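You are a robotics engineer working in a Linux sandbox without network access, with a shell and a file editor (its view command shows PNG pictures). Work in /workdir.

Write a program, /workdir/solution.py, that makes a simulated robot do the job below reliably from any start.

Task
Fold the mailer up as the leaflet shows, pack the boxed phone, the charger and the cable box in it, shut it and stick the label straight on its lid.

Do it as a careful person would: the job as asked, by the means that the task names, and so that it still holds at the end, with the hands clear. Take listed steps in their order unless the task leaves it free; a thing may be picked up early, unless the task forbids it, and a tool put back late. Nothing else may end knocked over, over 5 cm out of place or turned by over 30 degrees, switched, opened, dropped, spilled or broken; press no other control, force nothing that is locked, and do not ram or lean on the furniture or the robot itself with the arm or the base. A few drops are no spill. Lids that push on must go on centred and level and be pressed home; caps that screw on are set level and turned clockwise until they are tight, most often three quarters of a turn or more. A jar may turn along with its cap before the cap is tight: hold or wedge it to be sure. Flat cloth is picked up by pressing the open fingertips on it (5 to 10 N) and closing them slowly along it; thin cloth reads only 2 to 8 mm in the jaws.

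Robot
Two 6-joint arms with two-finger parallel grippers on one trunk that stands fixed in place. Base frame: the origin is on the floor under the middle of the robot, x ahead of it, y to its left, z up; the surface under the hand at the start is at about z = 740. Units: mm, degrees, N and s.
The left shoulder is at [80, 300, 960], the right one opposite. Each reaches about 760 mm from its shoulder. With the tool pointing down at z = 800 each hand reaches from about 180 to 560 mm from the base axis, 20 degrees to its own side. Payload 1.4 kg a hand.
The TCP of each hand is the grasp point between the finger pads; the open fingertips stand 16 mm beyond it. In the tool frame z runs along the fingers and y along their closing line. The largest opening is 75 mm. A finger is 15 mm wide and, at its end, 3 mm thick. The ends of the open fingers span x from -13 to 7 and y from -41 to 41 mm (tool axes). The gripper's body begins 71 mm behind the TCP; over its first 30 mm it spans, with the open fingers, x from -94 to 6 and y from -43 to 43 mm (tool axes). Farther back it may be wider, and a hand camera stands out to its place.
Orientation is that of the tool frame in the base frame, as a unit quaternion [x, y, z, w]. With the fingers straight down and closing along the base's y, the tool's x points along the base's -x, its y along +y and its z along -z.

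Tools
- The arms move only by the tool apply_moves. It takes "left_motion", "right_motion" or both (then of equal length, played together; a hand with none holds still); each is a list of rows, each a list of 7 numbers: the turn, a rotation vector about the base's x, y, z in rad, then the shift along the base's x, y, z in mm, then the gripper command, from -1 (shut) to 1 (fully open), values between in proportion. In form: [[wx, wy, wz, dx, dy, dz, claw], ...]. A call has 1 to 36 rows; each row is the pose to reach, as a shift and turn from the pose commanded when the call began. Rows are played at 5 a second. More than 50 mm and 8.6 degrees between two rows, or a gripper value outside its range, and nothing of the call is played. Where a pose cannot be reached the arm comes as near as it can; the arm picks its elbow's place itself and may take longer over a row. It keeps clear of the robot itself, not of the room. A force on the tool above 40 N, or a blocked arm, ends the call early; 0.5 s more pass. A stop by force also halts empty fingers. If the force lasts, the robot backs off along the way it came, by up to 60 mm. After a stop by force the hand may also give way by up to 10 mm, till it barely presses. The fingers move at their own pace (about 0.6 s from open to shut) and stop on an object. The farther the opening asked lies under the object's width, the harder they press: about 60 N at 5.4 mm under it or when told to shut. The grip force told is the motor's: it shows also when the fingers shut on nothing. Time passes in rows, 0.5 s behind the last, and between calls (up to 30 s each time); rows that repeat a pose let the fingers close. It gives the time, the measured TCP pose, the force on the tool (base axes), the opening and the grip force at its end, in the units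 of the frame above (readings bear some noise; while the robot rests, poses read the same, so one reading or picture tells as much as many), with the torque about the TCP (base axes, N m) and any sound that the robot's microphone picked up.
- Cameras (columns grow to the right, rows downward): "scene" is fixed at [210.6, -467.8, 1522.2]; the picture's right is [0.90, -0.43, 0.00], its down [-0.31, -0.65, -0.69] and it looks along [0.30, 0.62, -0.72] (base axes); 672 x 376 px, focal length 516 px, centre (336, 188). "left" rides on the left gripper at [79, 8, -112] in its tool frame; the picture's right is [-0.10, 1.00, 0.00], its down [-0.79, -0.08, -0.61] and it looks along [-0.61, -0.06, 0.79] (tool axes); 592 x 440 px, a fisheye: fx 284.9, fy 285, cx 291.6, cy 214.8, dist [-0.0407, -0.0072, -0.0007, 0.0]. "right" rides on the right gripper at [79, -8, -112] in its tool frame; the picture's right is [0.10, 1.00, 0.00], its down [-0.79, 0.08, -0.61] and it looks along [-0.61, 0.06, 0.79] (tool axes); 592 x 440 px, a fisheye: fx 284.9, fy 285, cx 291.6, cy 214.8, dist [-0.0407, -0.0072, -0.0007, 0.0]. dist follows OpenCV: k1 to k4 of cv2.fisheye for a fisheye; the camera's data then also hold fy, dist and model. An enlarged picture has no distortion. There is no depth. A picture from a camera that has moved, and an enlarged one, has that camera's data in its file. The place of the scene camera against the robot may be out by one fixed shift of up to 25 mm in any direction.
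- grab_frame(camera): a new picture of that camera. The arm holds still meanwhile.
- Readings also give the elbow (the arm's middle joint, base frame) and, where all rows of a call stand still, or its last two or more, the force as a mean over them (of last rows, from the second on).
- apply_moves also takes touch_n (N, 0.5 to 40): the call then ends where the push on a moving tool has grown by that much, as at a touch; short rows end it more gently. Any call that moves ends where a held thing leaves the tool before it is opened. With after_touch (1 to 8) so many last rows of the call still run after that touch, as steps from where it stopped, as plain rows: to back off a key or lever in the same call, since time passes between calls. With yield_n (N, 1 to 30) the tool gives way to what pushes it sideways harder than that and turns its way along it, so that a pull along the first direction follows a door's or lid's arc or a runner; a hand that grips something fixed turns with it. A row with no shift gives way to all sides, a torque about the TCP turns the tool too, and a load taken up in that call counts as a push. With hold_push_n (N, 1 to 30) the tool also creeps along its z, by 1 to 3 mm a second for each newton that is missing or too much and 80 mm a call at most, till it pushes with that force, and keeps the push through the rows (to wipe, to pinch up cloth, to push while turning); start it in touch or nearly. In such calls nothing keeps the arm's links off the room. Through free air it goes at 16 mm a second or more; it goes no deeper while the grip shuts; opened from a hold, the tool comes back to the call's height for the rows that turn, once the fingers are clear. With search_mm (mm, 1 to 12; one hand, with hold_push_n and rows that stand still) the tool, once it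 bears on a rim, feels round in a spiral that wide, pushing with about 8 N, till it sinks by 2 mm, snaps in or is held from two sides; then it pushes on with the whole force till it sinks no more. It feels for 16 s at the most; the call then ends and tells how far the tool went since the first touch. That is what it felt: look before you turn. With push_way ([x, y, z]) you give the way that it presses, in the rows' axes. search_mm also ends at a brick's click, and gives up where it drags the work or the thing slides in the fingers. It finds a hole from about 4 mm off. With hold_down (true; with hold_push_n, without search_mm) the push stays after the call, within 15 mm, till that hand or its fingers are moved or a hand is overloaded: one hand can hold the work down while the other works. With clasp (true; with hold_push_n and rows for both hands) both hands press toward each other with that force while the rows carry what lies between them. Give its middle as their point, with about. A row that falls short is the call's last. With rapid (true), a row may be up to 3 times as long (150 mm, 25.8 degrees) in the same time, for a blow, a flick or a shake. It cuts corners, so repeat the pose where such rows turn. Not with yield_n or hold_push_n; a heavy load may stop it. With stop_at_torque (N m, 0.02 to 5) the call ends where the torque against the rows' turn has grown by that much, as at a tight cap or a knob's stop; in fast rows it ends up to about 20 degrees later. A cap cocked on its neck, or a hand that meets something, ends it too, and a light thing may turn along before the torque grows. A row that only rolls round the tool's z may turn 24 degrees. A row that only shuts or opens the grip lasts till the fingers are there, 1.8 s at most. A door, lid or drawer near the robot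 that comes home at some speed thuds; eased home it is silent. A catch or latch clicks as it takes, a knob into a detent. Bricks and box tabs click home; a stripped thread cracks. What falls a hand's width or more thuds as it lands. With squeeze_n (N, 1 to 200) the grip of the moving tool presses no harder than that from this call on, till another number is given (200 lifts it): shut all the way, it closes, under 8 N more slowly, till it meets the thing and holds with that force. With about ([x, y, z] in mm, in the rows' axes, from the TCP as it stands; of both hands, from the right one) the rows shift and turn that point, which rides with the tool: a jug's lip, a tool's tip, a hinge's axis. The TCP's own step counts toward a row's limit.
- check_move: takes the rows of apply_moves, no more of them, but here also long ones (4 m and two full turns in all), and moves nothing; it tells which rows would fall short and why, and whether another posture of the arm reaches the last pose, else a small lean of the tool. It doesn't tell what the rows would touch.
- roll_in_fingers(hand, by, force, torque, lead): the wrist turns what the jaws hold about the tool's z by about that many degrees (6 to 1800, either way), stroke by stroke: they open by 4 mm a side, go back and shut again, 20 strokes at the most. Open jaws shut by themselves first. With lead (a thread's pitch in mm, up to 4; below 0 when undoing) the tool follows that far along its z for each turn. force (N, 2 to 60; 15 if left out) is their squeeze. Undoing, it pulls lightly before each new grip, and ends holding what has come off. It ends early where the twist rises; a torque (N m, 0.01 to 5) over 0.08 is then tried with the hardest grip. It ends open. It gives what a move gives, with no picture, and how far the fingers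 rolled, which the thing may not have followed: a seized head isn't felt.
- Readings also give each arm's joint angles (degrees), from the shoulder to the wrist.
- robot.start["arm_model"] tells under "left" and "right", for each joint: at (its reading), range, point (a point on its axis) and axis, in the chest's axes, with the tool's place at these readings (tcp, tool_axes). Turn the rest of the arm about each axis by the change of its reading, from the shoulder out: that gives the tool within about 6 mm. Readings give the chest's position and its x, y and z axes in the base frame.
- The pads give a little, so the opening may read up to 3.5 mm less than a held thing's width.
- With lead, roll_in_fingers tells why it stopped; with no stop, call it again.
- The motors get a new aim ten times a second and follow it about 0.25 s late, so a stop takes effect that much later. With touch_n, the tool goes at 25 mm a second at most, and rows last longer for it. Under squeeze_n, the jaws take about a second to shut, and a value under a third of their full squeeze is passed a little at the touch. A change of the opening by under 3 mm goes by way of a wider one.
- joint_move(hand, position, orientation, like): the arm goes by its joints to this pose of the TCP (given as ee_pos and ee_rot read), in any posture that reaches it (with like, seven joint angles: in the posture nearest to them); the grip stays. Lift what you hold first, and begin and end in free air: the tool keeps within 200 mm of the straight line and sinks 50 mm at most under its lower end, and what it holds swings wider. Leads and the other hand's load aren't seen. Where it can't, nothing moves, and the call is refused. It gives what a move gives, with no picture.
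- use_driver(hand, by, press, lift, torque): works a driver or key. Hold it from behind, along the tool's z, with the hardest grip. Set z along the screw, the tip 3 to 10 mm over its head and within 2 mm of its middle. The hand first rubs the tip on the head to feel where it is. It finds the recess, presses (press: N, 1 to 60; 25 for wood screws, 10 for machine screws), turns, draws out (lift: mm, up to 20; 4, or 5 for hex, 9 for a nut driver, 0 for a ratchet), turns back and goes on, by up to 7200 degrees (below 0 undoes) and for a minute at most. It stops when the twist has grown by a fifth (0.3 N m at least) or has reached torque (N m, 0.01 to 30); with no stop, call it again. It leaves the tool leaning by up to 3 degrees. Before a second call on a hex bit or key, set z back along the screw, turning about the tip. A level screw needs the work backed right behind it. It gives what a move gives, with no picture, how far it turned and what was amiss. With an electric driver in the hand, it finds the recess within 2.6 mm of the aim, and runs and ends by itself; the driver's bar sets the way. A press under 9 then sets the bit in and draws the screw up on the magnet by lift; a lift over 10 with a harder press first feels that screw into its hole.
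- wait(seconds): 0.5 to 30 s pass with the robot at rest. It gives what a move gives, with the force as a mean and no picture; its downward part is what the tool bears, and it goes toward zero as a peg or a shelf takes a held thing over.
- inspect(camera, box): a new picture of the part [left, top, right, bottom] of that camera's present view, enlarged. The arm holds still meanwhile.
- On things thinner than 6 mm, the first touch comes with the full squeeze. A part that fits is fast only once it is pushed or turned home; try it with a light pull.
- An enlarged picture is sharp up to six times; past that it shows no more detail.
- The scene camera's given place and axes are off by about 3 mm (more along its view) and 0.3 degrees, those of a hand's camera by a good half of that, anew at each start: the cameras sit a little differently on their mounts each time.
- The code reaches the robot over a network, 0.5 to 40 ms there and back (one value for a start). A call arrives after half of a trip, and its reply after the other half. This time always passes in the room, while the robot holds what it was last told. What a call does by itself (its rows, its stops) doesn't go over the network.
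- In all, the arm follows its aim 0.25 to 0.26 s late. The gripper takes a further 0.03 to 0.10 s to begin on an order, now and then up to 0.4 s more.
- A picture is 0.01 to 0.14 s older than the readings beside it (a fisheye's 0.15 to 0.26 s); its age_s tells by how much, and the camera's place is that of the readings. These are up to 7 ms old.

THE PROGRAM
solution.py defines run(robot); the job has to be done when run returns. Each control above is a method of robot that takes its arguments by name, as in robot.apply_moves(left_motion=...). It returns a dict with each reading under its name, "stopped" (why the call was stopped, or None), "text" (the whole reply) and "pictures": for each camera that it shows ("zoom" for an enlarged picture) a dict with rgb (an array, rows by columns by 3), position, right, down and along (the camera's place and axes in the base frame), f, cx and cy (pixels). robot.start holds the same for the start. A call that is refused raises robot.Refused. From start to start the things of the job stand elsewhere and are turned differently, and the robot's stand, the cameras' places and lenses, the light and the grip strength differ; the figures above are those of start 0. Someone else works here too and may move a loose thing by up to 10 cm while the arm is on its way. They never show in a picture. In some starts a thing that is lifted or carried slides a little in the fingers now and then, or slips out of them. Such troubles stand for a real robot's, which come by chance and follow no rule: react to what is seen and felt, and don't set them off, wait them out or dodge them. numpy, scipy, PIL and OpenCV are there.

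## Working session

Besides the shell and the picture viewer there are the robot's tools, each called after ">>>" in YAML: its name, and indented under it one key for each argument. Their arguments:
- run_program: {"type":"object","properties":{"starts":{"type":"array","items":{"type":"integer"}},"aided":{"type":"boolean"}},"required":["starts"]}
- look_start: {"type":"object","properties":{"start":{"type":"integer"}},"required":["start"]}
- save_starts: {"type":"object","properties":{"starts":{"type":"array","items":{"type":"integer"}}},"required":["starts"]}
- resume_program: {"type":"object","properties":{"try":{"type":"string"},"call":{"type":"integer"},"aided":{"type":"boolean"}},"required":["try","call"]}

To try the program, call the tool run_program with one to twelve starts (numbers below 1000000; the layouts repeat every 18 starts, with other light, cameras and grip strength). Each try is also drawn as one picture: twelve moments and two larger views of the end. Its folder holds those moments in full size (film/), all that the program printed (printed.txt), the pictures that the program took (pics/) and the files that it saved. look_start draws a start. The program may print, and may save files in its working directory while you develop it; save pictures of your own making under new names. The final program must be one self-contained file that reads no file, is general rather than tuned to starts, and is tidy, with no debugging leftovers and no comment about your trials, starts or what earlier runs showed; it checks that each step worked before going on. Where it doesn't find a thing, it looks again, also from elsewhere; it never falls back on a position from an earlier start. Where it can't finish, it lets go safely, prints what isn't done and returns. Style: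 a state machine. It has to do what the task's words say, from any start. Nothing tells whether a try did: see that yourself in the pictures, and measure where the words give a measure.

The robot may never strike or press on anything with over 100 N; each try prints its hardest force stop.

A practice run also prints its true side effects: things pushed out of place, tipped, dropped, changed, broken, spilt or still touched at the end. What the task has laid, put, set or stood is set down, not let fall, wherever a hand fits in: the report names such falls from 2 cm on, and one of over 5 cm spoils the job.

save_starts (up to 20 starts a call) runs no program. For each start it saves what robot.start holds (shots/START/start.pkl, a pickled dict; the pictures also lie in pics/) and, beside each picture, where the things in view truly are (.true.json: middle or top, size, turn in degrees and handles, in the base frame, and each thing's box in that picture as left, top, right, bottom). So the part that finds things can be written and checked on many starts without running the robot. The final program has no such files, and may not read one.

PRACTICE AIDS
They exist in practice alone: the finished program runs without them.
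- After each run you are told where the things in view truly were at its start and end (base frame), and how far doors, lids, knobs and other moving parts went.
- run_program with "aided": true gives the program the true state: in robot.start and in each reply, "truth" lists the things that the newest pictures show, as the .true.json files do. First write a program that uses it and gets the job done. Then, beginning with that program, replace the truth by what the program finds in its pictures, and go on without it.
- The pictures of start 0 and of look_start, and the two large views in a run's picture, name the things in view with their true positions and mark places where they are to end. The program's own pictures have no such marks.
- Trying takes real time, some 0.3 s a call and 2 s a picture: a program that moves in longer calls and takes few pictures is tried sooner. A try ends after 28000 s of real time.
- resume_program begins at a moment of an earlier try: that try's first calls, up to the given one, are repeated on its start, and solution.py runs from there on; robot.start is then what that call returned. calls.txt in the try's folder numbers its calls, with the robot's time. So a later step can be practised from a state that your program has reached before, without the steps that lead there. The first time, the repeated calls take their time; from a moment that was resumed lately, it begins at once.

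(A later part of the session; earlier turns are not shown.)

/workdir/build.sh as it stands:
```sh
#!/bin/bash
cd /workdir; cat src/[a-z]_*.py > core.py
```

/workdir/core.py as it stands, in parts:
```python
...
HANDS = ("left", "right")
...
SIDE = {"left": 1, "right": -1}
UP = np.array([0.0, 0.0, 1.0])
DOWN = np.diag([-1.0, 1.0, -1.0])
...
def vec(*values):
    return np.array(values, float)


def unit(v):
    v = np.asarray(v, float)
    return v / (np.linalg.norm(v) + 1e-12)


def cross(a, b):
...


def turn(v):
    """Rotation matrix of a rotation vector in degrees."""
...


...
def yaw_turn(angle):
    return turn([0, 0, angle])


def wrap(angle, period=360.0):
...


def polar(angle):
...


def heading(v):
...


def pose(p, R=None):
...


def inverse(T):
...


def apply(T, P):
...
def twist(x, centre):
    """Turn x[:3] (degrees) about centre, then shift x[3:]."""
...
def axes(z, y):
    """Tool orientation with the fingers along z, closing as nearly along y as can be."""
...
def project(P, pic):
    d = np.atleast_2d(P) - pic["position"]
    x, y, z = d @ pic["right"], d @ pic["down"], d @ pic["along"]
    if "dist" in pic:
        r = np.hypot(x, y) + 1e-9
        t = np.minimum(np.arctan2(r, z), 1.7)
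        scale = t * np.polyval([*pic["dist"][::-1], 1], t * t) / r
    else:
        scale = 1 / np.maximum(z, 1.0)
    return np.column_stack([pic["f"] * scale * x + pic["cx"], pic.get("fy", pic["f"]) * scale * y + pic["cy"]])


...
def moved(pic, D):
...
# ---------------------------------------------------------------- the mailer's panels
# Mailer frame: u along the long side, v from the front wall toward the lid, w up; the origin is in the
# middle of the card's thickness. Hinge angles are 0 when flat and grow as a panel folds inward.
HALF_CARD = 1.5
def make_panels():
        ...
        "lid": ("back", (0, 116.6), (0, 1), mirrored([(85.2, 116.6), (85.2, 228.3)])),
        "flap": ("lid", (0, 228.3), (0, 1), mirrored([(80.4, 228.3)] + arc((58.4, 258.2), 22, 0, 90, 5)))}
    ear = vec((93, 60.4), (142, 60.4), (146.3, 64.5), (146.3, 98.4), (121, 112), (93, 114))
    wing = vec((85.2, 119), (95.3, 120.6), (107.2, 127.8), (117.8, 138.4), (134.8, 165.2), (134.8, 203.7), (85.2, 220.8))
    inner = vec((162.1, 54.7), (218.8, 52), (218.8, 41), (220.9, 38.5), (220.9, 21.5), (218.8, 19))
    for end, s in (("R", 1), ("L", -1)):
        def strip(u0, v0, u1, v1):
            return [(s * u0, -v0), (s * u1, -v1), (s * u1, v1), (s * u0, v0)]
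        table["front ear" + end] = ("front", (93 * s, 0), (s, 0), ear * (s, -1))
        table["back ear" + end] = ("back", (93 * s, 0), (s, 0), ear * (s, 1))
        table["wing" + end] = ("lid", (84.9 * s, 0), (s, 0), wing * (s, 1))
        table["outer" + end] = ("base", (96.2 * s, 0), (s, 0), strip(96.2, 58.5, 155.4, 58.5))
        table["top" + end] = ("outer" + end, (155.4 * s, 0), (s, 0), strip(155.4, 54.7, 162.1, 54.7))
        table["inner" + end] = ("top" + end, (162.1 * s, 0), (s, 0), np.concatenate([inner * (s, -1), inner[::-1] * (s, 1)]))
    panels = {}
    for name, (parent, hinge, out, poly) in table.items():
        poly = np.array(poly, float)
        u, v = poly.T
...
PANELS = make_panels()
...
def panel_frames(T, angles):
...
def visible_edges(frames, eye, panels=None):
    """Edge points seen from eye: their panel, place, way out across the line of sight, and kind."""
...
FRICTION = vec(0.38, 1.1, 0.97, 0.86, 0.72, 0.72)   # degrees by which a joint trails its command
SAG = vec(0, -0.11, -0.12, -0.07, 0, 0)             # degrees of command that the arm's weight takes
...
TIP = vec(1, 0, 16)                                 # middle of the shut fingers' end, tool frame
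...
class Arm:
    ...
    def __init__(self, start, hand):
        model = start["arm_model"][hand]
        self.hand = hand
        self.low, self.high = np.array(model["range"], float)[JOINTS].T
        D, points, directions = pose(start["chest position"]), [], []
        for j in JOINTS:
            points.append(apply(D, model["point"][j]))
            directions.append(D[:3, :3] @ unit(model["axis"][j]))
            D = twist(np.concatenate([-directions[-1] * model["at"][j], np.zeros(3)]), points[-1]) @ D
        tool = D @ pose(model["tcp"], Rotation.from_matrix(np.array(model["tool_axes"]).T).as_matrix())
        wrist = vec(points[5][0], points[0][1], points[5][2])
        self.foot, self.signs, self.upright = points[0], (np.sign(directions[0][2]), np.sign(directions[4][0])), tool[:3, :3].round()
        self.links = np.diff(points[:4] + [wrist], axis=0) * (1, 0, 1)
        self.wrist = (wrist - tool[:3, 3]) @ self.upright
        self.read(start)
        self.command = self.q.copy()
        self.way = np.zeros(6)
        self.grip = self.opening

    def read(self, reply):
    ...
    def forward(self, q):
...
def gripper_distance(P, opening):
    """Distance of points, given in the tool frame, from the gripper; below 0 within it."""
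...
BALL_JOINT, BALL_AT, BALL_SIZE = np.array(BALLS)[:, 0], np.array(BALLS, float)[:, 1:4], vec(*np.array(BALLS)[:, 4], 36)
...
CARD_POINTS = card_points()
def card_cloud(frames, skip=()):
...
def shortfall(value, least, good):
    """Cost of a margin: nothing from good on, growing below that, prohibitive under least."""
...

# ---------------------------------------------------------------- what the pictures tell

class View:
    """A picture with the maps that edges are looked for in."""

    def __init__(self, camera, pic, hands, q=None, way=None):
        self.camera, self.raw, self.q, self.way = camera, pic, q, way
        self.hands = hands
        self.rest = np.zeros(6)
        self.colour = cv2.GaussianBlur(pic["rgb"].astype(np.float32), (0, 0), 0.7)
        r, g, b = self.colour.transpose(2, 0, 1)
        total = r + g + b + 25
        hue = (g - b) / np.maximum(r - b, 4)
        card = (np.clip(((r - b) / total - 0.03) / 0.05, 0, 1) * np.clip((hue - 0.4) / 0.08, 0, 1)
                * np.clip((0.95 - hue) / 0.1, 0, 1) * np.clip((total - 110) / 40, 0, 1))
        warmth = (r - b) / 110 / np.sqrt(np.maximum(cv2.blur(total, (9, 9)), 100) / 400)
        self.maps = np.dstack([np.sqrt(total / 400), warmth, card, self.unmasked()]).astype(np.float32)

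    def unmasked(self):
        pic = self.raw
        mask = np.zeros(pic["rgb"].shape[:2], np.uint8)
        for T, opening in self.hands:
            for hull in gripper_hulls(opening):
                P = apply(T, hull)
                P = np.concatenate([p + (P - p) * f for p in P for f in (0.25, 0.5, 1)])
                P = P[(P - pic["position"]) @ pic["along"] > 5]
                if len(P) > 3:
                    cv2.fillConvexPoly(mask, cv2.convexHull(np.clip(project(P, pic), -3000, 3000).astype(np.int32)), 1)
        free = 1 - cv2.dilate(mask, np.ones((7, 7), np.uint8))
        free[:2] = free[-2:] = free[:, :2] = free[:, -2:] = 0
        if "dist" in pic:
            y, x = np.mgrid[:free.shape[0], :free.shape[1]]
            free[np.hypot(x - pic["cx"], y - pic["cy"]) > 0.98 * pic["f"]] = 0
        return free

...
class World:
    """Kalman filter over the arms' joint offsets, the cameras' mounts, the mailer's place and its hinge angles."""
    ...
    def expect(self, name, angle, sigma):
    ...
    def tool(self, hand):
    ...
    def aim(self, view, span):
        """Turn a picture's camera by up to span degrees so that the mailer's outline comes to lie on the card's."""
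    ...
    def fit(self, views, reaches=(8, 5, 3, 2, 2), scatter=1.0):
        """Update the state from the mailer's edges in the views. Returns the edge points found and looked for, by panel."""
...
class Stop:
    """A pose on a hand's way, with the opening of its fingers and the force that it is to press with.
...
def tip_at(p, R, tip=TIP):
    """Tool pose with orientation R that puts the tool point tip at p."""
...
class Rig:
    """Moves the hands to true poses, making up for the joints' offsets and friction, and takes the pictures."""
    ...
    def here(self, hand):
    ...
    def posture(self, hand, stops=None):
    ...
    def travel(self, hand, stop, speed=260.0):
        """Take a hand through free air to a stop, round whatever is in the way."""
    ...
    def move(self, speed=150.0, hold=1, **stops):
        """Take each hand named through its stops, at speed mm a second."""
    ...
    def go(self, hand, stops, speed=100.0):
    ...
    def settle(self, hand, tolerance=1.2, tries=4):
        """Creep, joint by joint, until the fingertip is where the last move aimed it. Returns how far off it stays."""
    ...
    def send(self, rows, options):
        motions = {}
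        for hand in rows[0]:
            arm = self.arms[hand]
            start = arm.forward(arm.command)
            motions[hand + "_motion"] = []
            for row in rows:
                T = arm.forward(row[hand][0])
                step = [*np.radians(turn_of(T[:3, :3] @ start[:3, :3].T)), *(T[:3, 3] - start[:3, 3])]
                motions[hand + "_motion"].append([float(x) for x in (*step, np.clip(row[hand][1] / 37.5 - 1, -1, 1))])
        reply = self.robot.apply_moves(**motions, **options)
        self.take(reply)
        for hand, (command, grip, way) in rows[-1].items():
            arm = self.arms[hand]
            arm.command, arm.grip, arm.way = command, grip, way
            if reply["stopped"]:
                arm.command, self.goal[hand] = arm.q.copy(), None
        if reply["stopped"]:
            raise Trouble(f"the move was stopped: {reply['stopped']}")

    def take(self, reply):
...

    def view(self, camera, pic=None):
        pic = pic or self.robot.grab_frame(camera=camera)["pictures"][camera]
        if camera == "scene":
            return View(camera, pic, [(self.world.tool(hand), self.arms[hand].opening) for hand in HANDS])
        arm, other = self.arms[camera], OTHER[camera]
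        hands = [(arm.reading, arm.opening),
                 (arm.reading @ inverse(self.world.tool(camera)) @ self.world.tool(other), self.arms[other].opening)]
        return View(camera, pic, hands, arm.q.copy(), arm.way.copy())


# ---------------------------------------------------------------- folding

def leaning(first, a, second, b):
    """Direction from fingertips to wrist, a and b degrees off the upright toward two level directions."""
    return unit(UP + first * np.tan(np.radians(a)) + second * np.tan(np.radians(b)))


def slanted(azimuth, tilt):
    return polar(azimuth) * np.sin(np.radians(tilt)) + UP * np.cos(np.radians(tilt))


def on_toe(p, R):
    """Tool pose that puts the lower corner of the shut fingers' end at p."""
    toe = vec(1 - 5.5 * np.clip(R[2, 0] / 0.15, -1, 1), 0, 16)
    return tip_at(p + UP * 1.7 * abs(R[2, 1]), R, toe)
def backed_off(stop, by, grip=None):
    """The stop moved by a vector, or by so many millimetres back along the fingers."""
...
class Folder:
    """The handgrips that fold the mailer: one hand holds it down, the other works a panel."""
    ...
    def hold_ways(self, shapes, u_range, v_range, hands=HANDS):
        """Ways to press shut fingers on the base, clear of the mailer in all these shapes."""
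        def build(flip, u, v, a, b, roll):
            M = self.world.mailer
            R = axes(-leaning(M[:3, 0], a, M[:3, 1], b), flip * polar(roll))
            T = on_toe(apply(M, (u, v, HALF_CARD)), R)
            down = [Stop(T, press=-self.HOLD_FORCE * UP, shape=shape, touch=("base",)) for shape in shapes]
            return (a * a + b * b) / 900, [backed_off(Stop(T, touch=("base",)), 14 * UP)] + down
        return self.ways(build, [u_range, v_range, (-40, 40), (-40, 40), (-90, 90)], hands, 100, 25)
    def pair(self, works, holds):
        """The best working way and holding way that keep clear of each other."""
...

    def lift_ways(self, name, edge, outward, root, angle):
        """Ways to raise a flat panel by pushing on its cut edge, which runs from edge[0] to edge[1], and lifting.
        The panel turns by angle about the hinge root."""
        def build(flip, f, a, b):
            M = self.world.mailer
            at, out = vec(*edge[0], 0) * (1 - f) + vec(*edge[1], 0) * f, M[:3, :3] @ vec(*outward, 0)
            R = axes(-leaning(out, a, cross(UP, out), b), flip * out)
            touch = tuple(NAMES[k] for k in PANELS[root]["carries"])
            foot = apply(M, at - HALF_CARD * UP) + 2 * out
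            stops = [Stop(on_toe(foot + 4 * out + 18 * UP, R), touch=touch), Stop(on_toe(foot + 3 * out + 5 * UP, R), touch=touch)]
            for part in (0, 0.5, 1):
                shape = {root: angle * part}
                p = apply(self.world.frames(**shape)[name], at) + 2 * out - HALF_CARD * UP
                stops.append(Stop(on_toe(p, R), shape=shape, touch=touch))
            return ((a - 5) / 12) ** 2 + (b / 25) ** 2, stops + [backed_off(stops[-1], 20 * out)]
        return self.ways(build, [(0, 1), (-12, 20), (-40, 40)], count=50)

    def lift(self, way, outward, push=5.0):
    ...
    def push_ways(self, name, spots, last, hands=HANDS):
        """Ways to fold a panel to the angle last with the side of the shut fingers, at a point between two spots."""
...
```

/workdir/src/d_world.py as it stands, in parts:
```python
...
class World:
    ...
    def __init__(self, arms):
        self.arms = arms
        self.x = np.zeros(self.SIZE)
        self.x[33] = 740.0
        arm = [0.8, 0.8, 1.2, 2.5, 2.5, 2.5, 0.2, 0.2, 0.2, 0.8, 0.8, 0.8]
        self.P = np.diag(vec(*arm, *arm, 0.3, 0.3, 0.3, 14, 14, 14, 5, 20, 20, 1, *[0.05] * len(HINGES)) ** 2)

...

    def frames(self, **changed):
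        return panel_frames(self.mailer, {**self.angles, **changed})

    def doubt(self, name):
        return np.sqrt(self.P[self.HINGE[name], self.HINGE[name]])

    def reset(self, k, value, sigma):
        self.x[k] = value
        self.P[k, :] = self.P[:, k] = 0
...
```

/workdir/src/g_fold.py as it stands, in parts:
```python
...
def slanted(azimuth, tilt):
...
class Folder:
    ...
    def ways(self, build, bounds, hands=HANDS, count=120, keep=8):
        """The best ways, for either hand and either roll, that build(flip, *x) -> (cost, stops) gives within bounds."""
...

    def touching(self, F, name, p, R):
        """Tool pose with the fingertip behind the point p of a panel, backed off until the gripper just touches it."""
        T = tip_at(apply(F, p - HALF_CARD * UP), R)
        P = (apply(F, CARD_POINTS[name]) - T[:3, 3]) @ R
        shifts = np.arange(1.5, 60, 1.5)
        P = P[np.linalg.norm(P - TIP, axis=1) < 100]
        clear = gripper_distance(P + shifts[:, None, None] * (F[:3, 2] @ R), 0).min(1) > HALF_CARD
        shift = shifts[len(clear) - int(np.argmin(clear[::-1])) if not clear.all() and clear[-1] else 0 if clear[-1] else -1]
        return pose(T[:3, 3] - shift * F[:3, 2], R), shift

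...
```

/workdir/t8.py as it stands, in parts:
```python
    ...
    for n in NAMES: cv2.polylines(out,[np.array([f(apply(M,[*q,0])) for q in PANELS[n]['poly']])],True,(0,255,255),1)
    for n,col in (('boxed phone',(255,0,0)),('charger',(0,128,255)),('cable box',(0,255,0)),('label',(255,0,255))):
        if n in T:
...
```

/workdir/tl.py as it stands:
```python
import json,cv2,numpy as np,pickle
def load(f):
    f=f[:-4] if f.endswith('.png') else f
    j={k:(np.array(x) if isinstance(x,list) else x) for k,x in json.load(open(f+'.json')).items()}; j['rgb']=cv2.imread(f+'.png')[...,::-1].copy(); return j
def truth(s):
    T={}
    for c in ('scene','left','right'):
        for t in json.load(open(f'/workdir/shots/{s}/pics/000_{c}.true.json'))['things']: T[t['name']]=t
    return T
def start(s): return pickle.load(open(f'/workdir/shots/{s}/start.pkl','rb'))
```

```bash
cd /workdir && python - <<'E'
import re
s=open('src/d_world.py').read()
s=s.replace('''    def __init__(self, camera, pic, hands, q=None, way=None):
        self.camera, self.raw, self.q, self.way = camera, pic, q, way
        self.hands = hands
''','''    def __init__(self, camera, pic, hands, balls, q=None, way=None):
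        self.camera, self.raw, self.q, self.way = camera, pic, q, way
        self.hands, self.balls = hands, balls
''')
s=s.replace('''        free = 1 - cv2.dilate''','''        for centre, radius in self.balls:
            sight = unit(centre - pic["position"])
            across = unit(cross(sight, pic["down"]))
            P = centre + radius * np.array([across * c + cross(sight, across) * s for c, s, _ in map(polar, range(0, 360, 30))])
            if sight @ pic["along"] > 0.3:
                cv2.fillConvexPoly(mask, cv2.convexHull(np.clip(project(P, pic), -3000, 3000).astype(np.int32)), 1)
        free = 1 - cv2.dilate''')
open('src/d_world.py','w').write(s)
s=open('src/e_rig.py').read()
i=s.index('    def view(self')
s=s[:i]+'''    def view(self, camera, pic=None):
        """A picture of a camera, with the places of both grippers and arms as that camera's own data have them."""
        pic = pic or self.robot.grab_frame(camera=camera)["pictures"][camera]
        world = self.world
        if camera == "scene":
            D = inverse(twist(world.x[World.MOUNT[camera]], pic["position"]))
        else:
            D = self.arms[camera].reading @ inverse(world.tool(camera))
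        hands = [(D @ world.tool(hand), self.arms[hand].opening) for hand in HANDS]
        balls = [(apply(D, centre), radius) for hand in HANDS if hand != camera
                 for centre, radius in zip(self.posture(hand).balls[0], BALL_SIZE)]
        if camera == "scene":
            return View(camera, pic, hands, balls)
        return View(camera, pic, hands, balls, self.arms[camera].q.copy(), self.arms[camera].way.copy())

    def close_up(self, centre, radius):
        """An enlarged picture of the scene camera round a point."""
        pic = self.robot.start["pictures"]["scene"]
        height, width = pic["rgb"].shape[:2]
        half = min(pic["f"] * radius / np.linalg.norm(centre - pic["position"]), height / 2) * vec(width / height, 1)
        middle = np.clip(project(centre, pic)[0], half, vec(width, height) - half)
        reply = self.robot.inspect(camera="scene", box=[int(x) for x in (*(middle - half), *(middle + half))])
        return self.view("scene", reply["pictures"]["zoom"])
'''
open('src/e_rig.py','w').write(s)
E
cat > dbg.py <<'E'
from core import *
import core, pickle, json, os, glob, time
np.set_printoptions(precision=1,suppress=True,linewidth=170)
TN={'front wall':'front','back wall':'back','lid':'lid','tuck flap':'flap'}
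for n,e in (('right','R'),('left','L')):
    TN.update({f'{n} front ear':'front ear'+e,f'{n} back ear':'back ear'+e,f'{n} lid wing':'wing'+e,f'{n} outer wall':'outer'+e,f'{n} wall top':'top'+e,f'{n} inner wall':'inner'+e})
def draw(pic,frames,scale=1):
    im=cv2.resize(pic['rgb'][...,::-1],None,fx=scale,fy=scale,interpolation=cv2.INTER_CUBIC)
    _,Q,X,kind=visible_edges(frames,pic['position'])
    for p,k in zip(project(Q,pic),kind):
        if np.abs(p).max()<2000: cv2.circle(im,(int((p[0]+.5)*scale*4-2),int((p[1]+.5)*scale*4-2)),3,[(0,0,255),(0,255,0),(255,0,0)][k],-1,cv2.LINE_AA,2)
    return im
class Spy:
    """wraps robot: keeps the newest truth, counts calls"""
    def __init__(s,robot,n=0,start=None):
        s.r=robot; s.start=start or robot.start; s.Refused=robot.Refused; s.truth={}; s.fresh={}; s.n=n; s.note(robot.start); s.last=robot.start
    def note(s,r):
        t=r.get('truth')
        if t is None: return
        if isinstance(t,dict): t=t['things']
        s.fresh={x['name']:x for x in t}; s.truth.update(s.fresh)
    def __getattr__(s,k):
        f=getattr(s.r,k)
        def g(**kw):
            r=f(**kw); s.n+=1; s.note(r)
            if 'clock' in r: s.last=r
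            if r.get('stopped'): print('STOPPED',s.n,r['stopped'])
            ex=[l for l in r['text'].splitlines() if not l.startswith(('left','right','chest','clock','taken','stops so far','stopped in')) and 'times; it has' not in l]
            if ex and k in('apply_moves','wait'): print('TEXT',s.n,ex)
            return r
        return g
    def angles(s,fresh=True): return {TN[n[7:]]:round(t['now']) for n,t in (s.fresh if fresh else s.truth).items() if n[7:] in TN}
    def mailer(s):
        m=s.truth['mailer']; return [int(x) for x in (*m['centre'],m['yaw'],m['tilt'])]
def tip(rig,h): return apply(inverse(rig.world.mailer),apply(rig.world.tool(h),TIP))
def lean(az,tilt,roll=0): return yaw_turn(az)@turn([0,-tilt,0])@yaw_turn(roll)@DOWN
def short(A): return ' '.join(f"{k.replace('front ear','fe').replace('back ear','be')}={v:.0f}" for k,v in A.items() if abs(v)>1.5)
SKIP=('robot','rig','world','arms','eyes','folder','holding_way')
def parts(job): return {'job':job,'rig':job.rig,'world':job.rig.world,**job.rig.arms,**{k:v for k,v in vars(job).items() if k in('eyes','folder','packer')}}
def checkpoint(job,tag=''):
    r=job.rig.robot; os.makedirs('/workdir/ck',exist_ok=True)
    rep=job.rig.robot.wait(seconds=0.5); job.rig.take(rep)
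    def ok(v):
        try: pickle.dumps(v); return True
        except Exception: return False
    st={n:{k:v for k,v in vars(o).items() if k not in SKIP and ok(v)} for n,o in parts(job).items()}
    key=np.array([rep['clock'],*rep['left_ee_pos'],*rep['right_ee_pos']])
    start={k:v for k,v in r.start.items() if k!='pictures'}; start['pictures']={c:{**p,'rgb':p['rgb'] if c=='scene' else None} for c,p in r.start['pictures'].items()}
    pickle.dump((st,r.n,r.truth,start),open('/workdir/ck/'+'_'.join(f'{x:.2f}' for x in key)+'.pkl','wb')); print(f'== CK {tag} call {r.n} t={rep["clock"]:.0f} cpu={time.process_time():.0f}')
def restore(robot,path=None):
    s=robot.start
    if path is None:
        if s['clock']<0.01: return Job(Spy(robot)),False
        key=np.array([s['clock'],*s['left_ee_pos'],*s['right_ee_pos']])
        fs=glob.glob('/workdir/ck/*.pkl'); d=[np.abs(np.array([float(x) for x in os.path.basename(f)[:-4].split('_')])-key).sum() for f in fs]
        path=fs[int(np.argmin(d))]
        if min(d)>0.5: print('restore mismatch',min(d))
    st,n,truth,start=pickle.load(open(path,'rb'))
    spy=Spy(robot,n,start); spy.truth={**truth,**spy.truth}; job=Job(spy)
    for name,o in parts(job).items(): vars(o).update(st.get(name,{}))
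    return job,True
def truth_boxes(rig,T=None):
    T=T or rig.robot.truth
    for n,k in (('boxed phone','phone'),('charger','charger'),('cable box','cable')):
        t=T[n]; rig.boxes[k]=pose(t['centre'],yaw_turn(t['yaw'])),vec(*t['size'])/2
    t=T['label']; L=pose([*t['centre'][:2],740+40],yaw_turn(t['yaw']))
    rig.boxes['feeder']=L@pose((0,29,0)),vec(60,71,40)
    far=card_cloud(panel_frames(rig.world.mailer,{}))[:,0].max()
    rig.boxes['leaflet']=pose(vec(far+25,0,740),turn([0,-50,0]))@pose((200,0,-10)),vec(200,300,10)
def calibrate(job):
    rig=job.rig; robot=rig.robot; w=rig.world
    m=robot.truth['mailer']; w.x[30:33]=[m['yaw'],*m['centre'][:2]]
    vs=[rig.view(c,robot.start['pictures'][c]) for c in ('left','right','scene')]
    for v in vs: w.aim(v,8 if v.camera!='scene' else 2)
    v=vs[2]; w.x[27:30]=cross(np.radians(v.rest[:3]),w.mailer[:3,3]-v.raw['position']); v.rest[:]=0
    f,s=w.fit(vs,(12,8,5,3,2,2))
    c=apply(w.mailer,(0,30,0))*[1,1,0]+[10,0,0]
    for tilt,roll,p in ((25,50,(0,120,860)),(20,-40,(-40,110,850)),(30,0,(20,90,840))):
        rig.move(200,**{h:[Stop(pose(c+vec(*p)*[1,SIDE[h],1],lean(-35*SIDE[h],tilt,roll*SIDE[h])),0)] for h in HANDS})
        vs=[rig.view(c) for c in HANDS]
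        for v in vs: w.aim(v,3)
        f,s=w.fit(vs)
    print('cal',f.sum(),s.sum(),w.x[30:34],robot.mailer())
    truth_boxes(rig)
NV=[0]
def report(job,tag,views=None,sync=False):
    """take pictures, print truth against the estimate; sync: adopt the truth"""
    rig=job.rig; r=rig.robot; w=rig.world; A={}; vs=[]
    for c in views or ('scene',):
        vs.append(rig.close_up(apply(w.mailer,(0,30,50)),150) if c=='scene' else rig.view(c)); A.update(r.angles())
    print(f'{tag} #{r.n} true: {short(A)} {r.mailer()} L{tip(rig,"left")} R{tip(rig,"right")}')
    for v in vs: v.maps=v.colour=None
    NV[0]+=1; pickle.dump((w.x.copy(),w.P.copy(),vs,r.angles(False),A,r.mailer(),r.start['arm_model']),open(f'look_{r.n:03d}.pkl','wb'))
    if sync:
        for k,v in A.items(): w.expect(k,v,1)
        m=r.mailer()
        if abs(m[0]-w.x[31])>5 or abs(m[1]-w.x[32])>5 or abs(wrap(m[3]-w.x[30]))>2: print('  mailer moved',w.x[30:33])
    return A
E
python - <<'E'
s=open('/workdir/src/g_fold.py').read()
s=s.replace('''            return (a * a + b * b) / 900, [backed''','''            return (a * a + b * b) / 900 + (u / 70) ** 4 + (v / 40) ** 4, [backed''')
s=s.replace('''    def lift_ways(''','''    def hold(self, way):
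        above, down = way.build()[:2]
        self.release()
        self.rig.travel(way.hand, above)
        self.rig.go(way.hand, [Stop(down.T), Stop(down.T, press=down.press)], 50)
        self.holding = way.hand

    def release(self):
        if self.holding:
            down = self.rig.goal[self.holding] or self.rig.here(self.holding)
            self.rig.go(self.holding, [Stop(down.T), backed_off(down, 14 * UP)], 60)
        self.holding = None

    def lift_ways(''')
open('/workdir/src/g_fold.py','w').write(s)
E
cat > src/z_job.py <<'E'


class Job:
    def __init__(self, robot):
        self.rig = Rig(robot)
        self.world = self.rig.world
        self.folder = Folder(self.rig)
E
./build.sh
cat > fake.py <<'E'
from dbg import *
import tl
class Fake:
    class Refused(Exception): pass
    def __init__(s,n): s.start=tl.start(n)
def fake_job(n,M=None):
    job=Job(Spy(Fake(n))); rig=job.rig; T=tl.truth(n); m=T['mailer']; rig.world.x[30:33]=[m['yaw'],*m['centre'][:2]]
    truth_boxes(rig,T)
    if M is not None: rig.world.x[30:33]=M
    def send(rows,options):
        rig.rows=getattr(rig,'rows',0)+len(rows)+2.5
        for h,(c,g,way) in rows[-1].items():
            a=rig.arms[h]; a.command,a.grip,a.way,a.opening=c,g,way,g; a.q=c-SAG-FRICTION*way; a.reading=a.forward(a.q)
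    rig.send=send
    return job
def desc(w,way):
    M=inverse(w.mailer); out=[]
    for T in way.posture.T[[1,-1]]:
        L=M@T; b=-L[:3,2]; out.append(f'tip{apply(L,TIP)} az{heading(b):.0f} tilt{np.degrees(np.arccos(b[2])):.0f} x{L[:3,0]}')
    return f'{way.hand} {way.cost:.1f} '+' -> '.join(out)
E
cat > t1.py <<'E'
from fake import *
for n in (10,0,4,13):
    job=fake_job(n); f=job.folder; w=job.world; t=time.time()
    L=f.lift_ways('front',[(-85,-116.3),(85,-116.3)],(0,-1),'front',40); t1=time.time()
    H=f.hold_ways([{'front':a} for a in (0,150)],(-75,75),(-20,45)); t2=time.time()
    c,a,b=f.pair(L,H); print(n,len(L),len(H),c,t1-t,t2-t1,time.time()-t2)
    if a: print(' ',desc(w,a)); print(' ',desc(w,b))
    w.expect('front',16,1); t=time.time()
    P=f.push_ways('front',[(-80,-102),(80,-102)],150); t1=time.time()
    c,a,b=f.pair(P,H); print(n,len(P),c,t1-t,time.time()-t1)
    if a: print(' ',desc(w,a)); print(' ',desc(w,b))
E
python t1.py
```

```text
10 16 100 0.16185129324379083 0.6366515159606934 0.7415757179260254 0.05660080909729004
  right 0.1 tip[  44.2 -121.3    3.7] az-33 tilt5 x[ 1.  -0.  -0.1] -> tip[  44.2 -124.5   36.5] az-33 tilt5 x[ 1.  -0.  -0.1]
  left 0.1 tip[-30.6  19.2   1.6] az127 tilt2 x[-0.9 -0.4 -0. ] -> tip[-30.6  19.2   1.6] az127 tilt2 x[-0.9 -0.4 -0. ]
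10 0 100.0 6.129553318023682 7.62939453125e-06
0 16 100 4.75639109234221 0.4311094284057617 0.735205888748169 0.020601987838745117
  left 4.1 tip[  89.1 -121.3    4.3] az119 tilt13 x[-1.  -0.  -0.1] -> tip[  89.1 -124.5   37.1] az119 tilt13 x[-1.  -0.  -0.1]
  right 0.7 tip[39.3 16.   3.5] az54 tilt21 x[-0.8 -0.4  0.3] -> tip[39.3 16.   3.5] az54 tilt21 x[-0.8 -0.4  0.3]
0 0 100.0 6.761430978775024 6.9141387939453125e-06
4 0 100 100.0 0.3849039077758789 0.7117843627929688 5.0067901611328125e-06
4 0 100.0 6.758855819702148 5.0067901611328125e-06
13 24 100 0.12007919975646819 0.8064136505126953 0.6562063694000244 0.04462242126464844
  left 0.1 tip[ -81.3 -121.2    4. ] az-134 tilt8 x[ 1.  -0.   0.1] -> tip[ -81.3 -124.4   36.8] az-134 tilt8 x[ 1.  -0.   0.1]
  right 0.1 tip[ 0.5 19.7  1.5] az-27 tilt2 x[ 0.9 -0.5 -0. ] -> tip[ 0.5 19.7  1.5] az-27 tilt2 x[ 0.9 -0.5 -0. ]
13 0 100.0 6.410436153411865 4.0531158447265625e-06
```

```bash
cd /workdir && python - <<'E'
s=open('src/d_world.py').read()
s=s.replace('''    def frames(self, **changed):
        return panel_frames(self.mailer, {**self.angles, **changed})
''','''    def frames(self, **changed):
        key = self.x.tobytes(), tuple(sorted(changed.items()))
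        if key not in self.shapes:
            if len(self.shapes) > 300:
                self.shapes.clear()
            self.shapes[key] = panel_frames(self.mailer, {**self.angles, **changed})
        return self.shapes[key]
''')
s=s.replace('''        self.arms = arms
        self.x''','''        self.arms, self.shapes = arms, {}
        self.x''')
open('src/d_world.py','w').write(s)
s=open('src/g_fold.py').read()
i=s.index('    def touching(')
s=s[:i]+'''    def push_ways(self, name, along, overlap, last, hands=HANDS, first=None):
        """Ways to fold a panel to the angle last with the shut fingers. They bear on it overlap mm from its far edge,
        somewhere within the range along, measured on the hinge's axis."""
        world, panel = self.world, PANELS[name]
        first = world.angles[name] if first is None else first
        angles = np.linspace(first, last, int((last - first) / 22) + 2)
        parts = np.linspace(0, 1, len(angles))
        length = ((panel["poly"] - panel["hinge"][:2]) @ panel["out"][:2]).max()

        def build(flip, at, azimuth, tilt, azimuth2, tilt2, roll, roll2):
            yaw, F = world.x[30], np.array([world.frames(**{name: a})[name] for a in angles])
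            edge = F[:, :3, :3] @ (panel["hinge"] + panel["out"] * length + np.abs(panel["axis"]) * at) + F[:, :3, 3]
            p, away = edge - overlap * F[:, :3, :3] @ panel["out"], -F[:, :3, 2]
            under = away[:, 2] < -0.3
            p[under, 2] = np.maximum(edge[under, 2] - overlap, world.table + 4.5)
            away[under, 2] = 0
            away /= np.linalg.norm(away, axis=1)[:, None]
            R = np.array([axes(-slanted(yaw + azimuth, tilt) * (1 - f) - slanted(yaw + azimuth2, tilt2) * f,
                               flip * polar(yaw + roll + roll2 * f)) for f in parts])
            p, shift = self.bearing(F, name, p, R, away)
            stops = [Stop(tip_at(*place), shape={name: a}, touch=(name,)) for a, *place in zip(angles, p, R)]
            ready = backed_off(stops[0], 14 * away[0])
            slope = -(R[0, :, 2] @ away[0])
            cost = (abs(wrap(azimuth2 - azimuth)) * min(tilt, tilt2) / 60 + abs(tilt2 - tilt) + abs(roll2) / 2) / 100
            cost += ((shift[~under] / 12) ** 2).mean() * 3 + under[0] * 4 * (max(0.4 - slope, 0) ** 2 + (R[0, :, 0] @ away[0]) ** 2 / 4)
            return cost + shortfall(p[:, 2] - world.table, 3, 4.4), [ready] + stops + [backed_off(stops[-1], 0)]
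        return self.ways(build, [along, (-180, 180), (0, 60), (-180, 180), (0, 60), (-90, 90), (-100, 100)], hands)

    @staticmethod
    def bearing(F, name, p, R, away):
        """Fingertip places, moved from p along away, at which the gripper just touches a panel; how far they moved."""
        P = (CARD_POINTS[name] @ F[:, :3, :3].transpose(0, 2, 1) + (F[:, :3, 3] - p)[:, None]) @ R + TIP
        step, shift = np.einsum("ni,nij->nj", away, R)[:, None], np.full(len(p), 70.0)
        for _ in range(5):
            shift = np.maximum(shift - gripper_distance(P - step * shift[:, None, None], 0).min(1) + HALF_CARD, 3)
        return p + away * shift[:, None], shift

    def push(self, way, force, seconds=0):
        rig, hand = self.rig, way.hand
        ready, *stops, _ = way.build()
        rig.travel(hand, ready)
        (name,) = stops[0].shape
        pressed = [Stop(s.T, press=force * self.world.frames(**s.shape)[name][:3, 2]) for s in stops]
        rig.go(hand, pressed, 70)
        rig.settle(hand, 2.5, 2)
        if seconds:
            rig.take(rig.robot.wait(seconds=seconds))
        return stops
'''
open('src/g_fold.py','w').write(s)
E
./build.sh; sed -i "s/f.push_ways('front',\[(-80,-102),(80,-102)\],150)/f.push_ways('front',(-80,80),16,150)/" t1.py; python t1.py
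```

```text
10 16 100 0.16185129324379083 0.5436208248138428 1.0330736637115479 0.09653639793395996
  right 0.1 tip[  44.2 -121.3    3.7] az-33 tilt5 x[ 1.  -0.  -0.1] -> tip[  44.2 -124.5   36.5] az-33 tilt5 x[ 1.  -0.  -0.1]
  left 0.1 tip[-30.6  19.2   1.6] az127 tilt2 x[-0.9 -0.4 -0. ] -> tip[-30.6  19.2   1.6] az127 tilt2 x[-0.9 -0.4 -0. ]
10 32 2.0862962060519807 2.79248309135437 0.19273805618286133
  left 1.6 tip[ -73.3 -119.3    3. ] az-153 tilt0 x[-1. -0. -0.] -> tip[-73.3 -21.9  24. ] az-143 tilt16 x[-0.9  0.4 -0.1]
  right 0.5 tip[22.3 27.7  2.6] az19 tilt17 x[ 0.7 -0.7 -0.1] -> tip[22.3 27.7  2.6] az19 tilt17 x[ 0.7 -0.7 -0.1]
0 16 100 4.75639109234221 0.27115511894226074 0.7670423984527588 0.021625518798828125
  left 4.1 tip[  89.1 -121.3    4.3] az119 tilt13 x[-1.  -0.  -0.1] -> tip[  89.1 -124.5   37.1] az119 tilt13 x[-1.  -0.  -0.1]
  right 0.7 tip[39.3 16.   3.5] az54 tilt21 x[-0.8 -0.4  0.3] -> tip[39.3 16.   3.5] az54 tilt21 x[-0.8 -0.4  0.3]
0 15 7.782364169701646 1.8557617664337158 0.08568835258483887
  right 6.7 tip[ -46.4 -131.6    3. ] az84 tilt35 x[ 1.  -0.  -0.1] -> tip[-46.4 -22.   24. ] az-34 tilt49 x[ 0.6 -0.3 -0.8]
  left 1.0 tip[-18.7  26.8   3.4] az91 tilt26 x[ 0.9 -0.5  0.2] -> tip[-18.7  26.8   3.4] az91 tilt26 x[ 0.9 -0.5  0.2]
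4 0 100 100.0 0.19942879676818848 0.7067813873291016 9.059906005859375e-06
4 0 100.0 1.8900129795074463 8.821487426757812e-06
13 24 100 0.12007919975646819 0.6846146583557129 0.7224218845367432 0.04397106170654297
  left 0.1 tip[ -81.3 -121.2    4. ] az-134 tilt8 x[ 1.  -0.   0.1] -> tip[ -81.3 -124.4   36.8] az-134 tilt8 x[ 1.  -0.   0.1]
  right 0.1 tip[ 0.5 19.7  1.5] az-27 tilt2 x[ 0.9 -0.5 -0. ] -> tip[ 0.5 19.7  1.5] az-27 tilt2 x[ 0.9 -0.5 -0. ]
13 32 0.6230119530325601 2.9503095149993896 0.05319833755493164
  left 0.6 tip[ -22.2 -114.9    3. ] az-85 tilt21 x[1.  0.1 0. ] -> tip[-22.2 -21.9  24. ] az-89 tilt51 x[ 1.  -0.  -0.1]
  right 0.1 tip[ 0.5 19.7  1.5] az-27 tilt2 x[ 0.9 -0.5 -0. ] -> tip[ 0.5 19.7  1.5] az-27 tilt2 x[ 0.9 -0.5 -0. ]
```

```bash
cd /workdir && cat > solution.py <<'E'
import sys; sys.path.insert(0,'/workdir')
from dbg import *
from fake import desc
def run(robot):
    job,resumed=restore(robot); rig=job.rig; w=rig.world; f=job.folder; robot=rig.robot
    if not resumed:
        calibrate(job); checkpoint(job,'cal')
    H=f.hold_ways([{'front':a} for a in (0,150)],(-75,75),(-20,45))
    L=f.lift_ways('front',[(-85,-116.3),(85,-116.3)],(0,-1),'front',40)
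    c,a,b=f.pair(L,H); print(desc(w,a)); print(desc(w,b))
    f.hold(b)
    for k in range(3):
        rig.travel(a.hand,a.build()[0])
        w.fit([rig.view(a.hand)])
        f.lift(a,(0,-1))
        A=report(job,'lifted',(a.hand,'scene'),True)
        if A.get('front',0)>6: break
    checkpoint(job,'lifted')
    P=f.push_ways('front',(-80,80),16,150)
    c,a,b=f.pair(P,H); print(desc(w,a)); print(desc(w,b))
    f.release()
    rig.travel(a.hand,backed_off(rig.here(a.hand),60*UP))
    f.hold(b)
    stops=f.push(a,1.5)
    report(job,'pushed',(a.hand,'scene')); print(rig.arms[a.hand].force,rig.arms[a.hand].command-rig.arms[a.hand].q)
    rig.take(robot.wait(seconds=10))
    rig.go(a.hand,stops[::-1][1:len(stops)//2+2],100)
    rig.go(a.hand,[backed_off(rig.here(a.hand),70*UP)],100)
    report(job,'rest',HANDS+('scene',),True)
    checkpoint(job,'front')
E
```

```text
(no output)
```

>>> run_program:
  starts: [10,13]
  aided: true

```text
start 10: the program crashed; ended at 46 s after 43 calls; force stops 0; side effects: none; picture: runs/016_start10/film.png
truly, at the start (base frame, mm): mailer middle [359.0, -2.0, 741.0], turned -91.0 degrees; boxed phone middle [293.0, 288.0, 750.0], turned -84.0 degrees; mailer inside top [363.0, -2.0, 743.0], turned -91.0 degrees; charger middle [450.0, 286.0, 753.0], turned 91.0 degrees; cable box middle [505.0, 185.0, 749.0], turned 11.0 degrees; label middle [465.0, -295.0, 815.0], turned -103.0 degrees; mailer right outer wall middle [357.0, -128.0, 741.0], turned to -0.0 degrees (shut 90.0, open 0.0); mailer left inner wall middle [363.0, 190.0, 741.0], turned to 0.0 degrees (shut 90.0, open 0.0); mailer right front ear middle [272.0, -118.0, 741.0], turned to -0.0 degrees (shut 90.0, open 0.0); mailer right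 wall top middle [357.0, -160.0, 741.0], turned to 0.0 degrees (shut 90.0, open 0.0); mailer left wall top middle [362.0, 157.0, 741.0], turned to 0.0 degrees (shut 90.0, open 0.0); mailer front wall middle [273.0, 0.0, 741.0], turned to 0.0 degrees (shut 90.0, open 0.0); mailer right inner wall middle [356.0, -193.0, 741.0], turned to 0.0 degrees (shut 90.0, open 0.0); mailer left outer wall middle [362.0, 124.0, 741.0], turned to -0.0 degrees (shut 90.0, open 0.0); mailer left front ear middle [276.0, 118.0, 741.0], turned to -0.0 degrees (shut 90.0, open 0.0); mailer right back ear middle [443.0, -121.0, 741.0], turned to 0.0 degrees (shut 90.0, open 0.0)
truly, at the end (base frame, mm): mailer middle [383.0, -4.0, 742.0], turned -93.0 degrees; boxed phone middle [293.0, 288.0, 750.0], turned -84.0 degrees; mailer inside top [387.0, -4.0, 743.0], turned -93.0 degrees; charger middle [450.0, 286.0, 753.0], turned 91.0 degrees; cable box middle [505.0, 185.0, 749.0], turned 11.0 degrees; label middle [465.0, -295.0, 815.0], turned -103.0 degrees; mailer back wall middle [470.0, -9.0, 742.0], turned to 0.0 degrees (shut 90.0, open 0.0); mailer left front ear middle [303.0, 118.0, 742.0], turned to 0.0 degrees (shut 90.0, open 0.0); mailer front wall middle [296.0, 0.0, 742.0], turned to -0.1 degrees (shut 90.0, open 0.0); mailer right outer wall middle [376.0, -130.0, 742.0], turned to 0.0 degrees (shut 90.0, open 0.0); mailer right back ear middle [462.0, -127.0, 742.0], turned to 0.0 degrees (shut 90.0, open 0.0); mailer right wall top middle [375.0, -163.0, 742.0], turned to -0.0 degrees (shut 90.0, open 0.0); mailer left outer wall middle [389.0, 122.0, 742.0], turned to 0.0 degrees (shut 90.0, open 0.0); mailer lid middle [555.0, -13.0, 742.0], turned to 0.0 degrees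 (shut 90.0, open 0.0); mailer left back ear middle [474.0, 110.0, 742.0], turned to 0.0 degrees (shut 90.0, open 0.0); mailer right front ear middle [291.0, -118.0, 742.0], turned to 0.0 degrees (shut 90.0, open 0.0)
truly, parts that move: mailer right outer wall turns from 90 (shut) to 0 (open) degrees: -0 at the start, -0 to -0 on the way, 0 at the end; mailer left inner wall turns from 90 (shut) to 0 (open) degrees: 0 at the start, 0 to 0 on the way, -0 at the end; mailer right front ear turns from 90 (shut) to 0 (open) degrees: -0 at the start, -0 to -0 on the way, 0 at the end; mailer right wall top turns from 90 (shut) to 0 (open) degrees: 0 at the start, 0 to 0 on the way, -0 at the end; mailer left wall top turns from 90 (shut) to 0 (open) degrees: 0 at the start, 0 to 0 on the way, 0 at the end; mailer front wall turns from 90 (shut) to 0 (open) degrees: 0 at the start, -0.1 to 0 on the way, -0.1 at the end; mailer right inner wall turns from 90 (shut) to 0 (open) degrees: 0 at the start, 0 to 0 on the way, 0 at the end; mailer left outer wall turns from 90 (shut) to 0 (open) degrees: -0 at the start, -0 to -0 on the way, 0 at the end
cal 570 583 [-91.5 356.8  -6.2 737.8] [359, -2, 741, -91, 0]
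== CK cal call 10 t=10 cpu=2
left 0.0 tip[ -84.2 -121.3    3.6] az-108 tilt3 x[-1. -0. -0.] -> tip[ -84.2 -124.5   36.4] az-108 tilt3 x[-1. -0. -0.]
right 0.1 tip[-0.7 19.7  1.7] az44 tilt7 x[ 0.8 -0.6 -0. ] -> tip[-0.7 19.7  1.7] az44 tilt7 x[ 0.8 -0.6 -0. ]
lifted #22 true:  [363, -2, 742, -92, 0] L[ -84.1 -124.1   35.4] R[18.7 44.2 41.7]
  mailer moved [-91.5 357.1  -4.4]
lifted #33 true:  [382, -4, 742, -93, 0] L[ -84.3 -124.4   35. ] R[18.3 44.3 41.3]
  mailer moved [-91.7 359.1  -5.5]
lifted #42 true:  [383, -4, 742, -93, 0] L[ -83.5 -123.8   35.5] R[17.9 44.3 41.3]
  mailer moved [-91.7 359.2  -5.5]
== CK lifted call 43 t=46 cpu=4
/workdir/core.py:1150: RuntimeWarning: invalid value encountered in divide
  away /= np.linalg.norm(away, axis=1)[:, None]
Traceback (most recent call last):
  File "solution.py", line 20, in run
    c,a,b=f.pair(P,H); print(desc(w,a)); print(desc(w,b))
                             ~~~~^^^^^
  File "/workdir/fake.py", line 18, in desc
    for T in way.posture.T[[1,-1]]:
             ^^^^^^^^^^^
AttributeError: 'NoneType' object has no attribute 'posture'

start 13: the program crashed; ended at 46 s after 42 calls; force stops 0; side effects: none; picture: runs/016_start13/film.png
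truly, at the start (base frame, mm): mailer middle [465.0, -72.0, 741.0], turned -123.0 degrees; boxed phone middle [519.0, 200.0, 750.0], turned 71.0 degrees; mailer inside top [468.0, -74.0, 743.0], turned -123.0 degrees; charger middle [650.0, 252.0, 753.0], turned 180.0 degrees; cable box middle [656.0, 158.0, 749.0], turned 38.0 degrees; label middle [449.0, -421.0, 815.0], turned -102.0 degrees; mailer right front ear middle [328.0, -124.0, 741.0], turned to -0.0 degrees (shut 90.0, open 0.0); mailer right outer wall middle [396.0, -177.0, 741.0], turned to -0.0 degrees (shut 90.0, open 0.0); mailer right wall top middle [378.0, -205.0, 741.0], turned to 0.0 degrees (shut 90.0, open 0.0); mailer right inner wall middle [360.0, -232.0, 741.0], turned to 0.0 degrees (shut 90.0, open 0.0); mailer front wall middle [392.0, -24.0, 741.0], turned to 0.0 degrees (shut 90.0, open 0.0); mailer right back ear middle [472.0, -218.0, 741.0], turned to 0.0 degrees (shut 90.0, open 0.0); mailer back wall middle [538.0, -119.0, 741.0], turned to -0.0 degrees (shut 90.0, open 0.0); mailer left front ear middle [458.0, 74.0, 741.0], turned to -0.0 degrees (shut 90.0, open 0.0); mailer right lid wing middle [552.0, -256.0, 741.0], turned to 0.0 degrees (shut 90.0, open 0.0); mailer left outer wall middle [534.0, 34.0, 741.0], turned to -0.0 degrees (shut 90.0, open 0.0)
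truly, at the end (base frame, mm): mailer middle [465.0, -72.0, 741.0], turned -123.0 degrees; boxed phone middle [519.0, 200.0, 750.0], turned 71.0 degrees; mailer inside top [468.0, -74.0, 743.0], turned -123.0 degrees; charger middle [650.0, 252.0, 753.0], turned 180.0 degrees; cable box middle [656.0, 158.0, 749.0], turned 38.0 degrees; label middle [449.0, -421.0, 815.0], turned -102.0 degrees; mailer back wall middle [538.0, -119.0, 741.0], turned to -0.0 degrees (shut 90.0, open 0.0); mailer front wall middle [392.0, -24.0, 741.0], turned to -0.0 degrees (shut 90.0, open 0.0); mailer left front ear middle [458.0, 74.0, 741.0], turned to 0.0 degrees (shut 90.0, open 0.0); mailer right outer wall middle [396.0, -177.0, 741.0], turned to -0.0 degrees (shut 90.0, open 0.0); mailer right back ear middle [472.0, -218.0, 741.0], turned to -0.0 degrees (shut 90.0, open 0.0); mailer right wall top middle [378.0, -205.0, 741.0], turned to 0.0 degrees (shut 90.0, open 0.0); mailer lid middle [609.0, -166.0, 741.0], turned to 0.0 degrees (shut 90.0, open 0.0); mailer right front ear middle [328.0, -124.0, 741.0], turned to -0.0 degrees (shut 90.0, open 0.0); mailer left outer wall middle [534.0, 34.0, 741.0], turned to 0.0 degrees (shut 90.0, open 0.0); mailer left back ear middle [601.0, -19.0, 741.0], turned to 0.0 degrees (shut 90.0, open 0.0)
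truly, parts that move: mailer right front ear turns from 90 (shut) to 0 (open) degrees: -0 at the start, -0 to -0 on the way, -0 at the end; mailer right outer wall turns from 90 (shut) to 0 (open) degrees: -0 at the start, -0 to -0 on the way, -0 at the end; mailer right wall top turns from 90 (shut) to 0 (open) degrees: 0 at the start, 0 to 0 on the way, 0 at the end; mailer right inner wall turns from 90 (shut) to 0 (open) degrees: 0 at the start, 0 to 0 on the way, 0 at the end; mailer front wall turns from 90 (shut) to 0 (open) degrees: 0 at the start, 0 to 0 on the way, -0 at the end; mailer right back ear turns from 90 (shut) to 0 (open) degrees: 0 at the start, 0 to 0 on the way, -0 at the end; mailer back wall turns from 90 (shut) to 0 (open) degrees: -0 at the start, -0 to -0 on the way, -0 at the end; mailer left front ear turns from 90 (shut) to 0 (open) degrees: -0 at the start, -0 to -0 on the way, 0 at the end
cal 550 561 [-123.6  466.3  -78.7  739.6] [465, -72, 741, -123, 0]
== CK cal call 10 t=11 cpu=2
left 0.0 tip[ -52.3 -121.2    3.6] az-102 tilt5 x[ 1. -0.  0.] -> tip[ -52.3 -124.4   36.4] az-102 tilt5 x[ 1. -0.  0.]
right 0.2 tip[35.8 24.6  1.7] az138 tilt4 x[ 0.8 -0.5  0.1] -> tip[35.8 24.6  1.7] az138 tilt4 x[ 0.8 -0.5  0.1]
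lifted #21 true:  [465, -72, 741, -123, 0] L[ -52.6 -125.5   33.5] R[35.  29.1 22.3]
  mailer moved [-123.5  465.5  -78.9]
lifted #30 true:  [465, -72, 741, -123, 0] L[ -51.3 -125.5   34.5] R[34.5 29.2 22.2]
  mailer moved [-123.6  465.6  -79.1]
lifted #41 true:  [465, -72, 741, -123, 0] L[ -52.2 -125.8   33.3] R[34.2 29.4 21.9]
  mailer moved [-123.6  465.7  -79.1]
== CK lifted call 42 t=46 cpu=4
/workdir/core.py:1150: RuntimeWarning: invalid value encountered in divide
  away /= np.linalg.norm(away, axis=1)[:, None]
Traceback (most recent call last):
  File "solution.py", line 20, in run
    c,a,b=f.pair(P,H); print(desc(w,a)); print(desc(w,b))
                             ~~~~^^^^^
  File "/workdir/fake.py", line 18, in desc
    for T in way.posture.T[[1,-1]]:
             ^^^^^^^^^^^
AttributeError: 'NoneType' object has no attribute 'posture'
```

```bash
cd /workdir && sed -n 9,24p runs/016_start13/calls.txt | cut -c1-330; python mont.py 3 0.8 $(ls runs/016_start13/film/* | sed -n '3,8p')
```

```text
9 9.9 s grab_frame
10 11.0 s wait
11 14.8 s apply_moves
12 15.5 s apply_moves
13 19.1 s apply_moves
14 19.1 s grab_frame
15 20.3 s apply_moves
16 21.6 s apply_moves
17 22.8 s apply_moves
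18 25.3 s apply_moves
19 26.5 s apply_moves
20 26.5 s grab_frame
21 26.5 s inspect
22 27.5 s apply_moves
23 27.6 s grab_frame
24 28.7 s apply_moves
```

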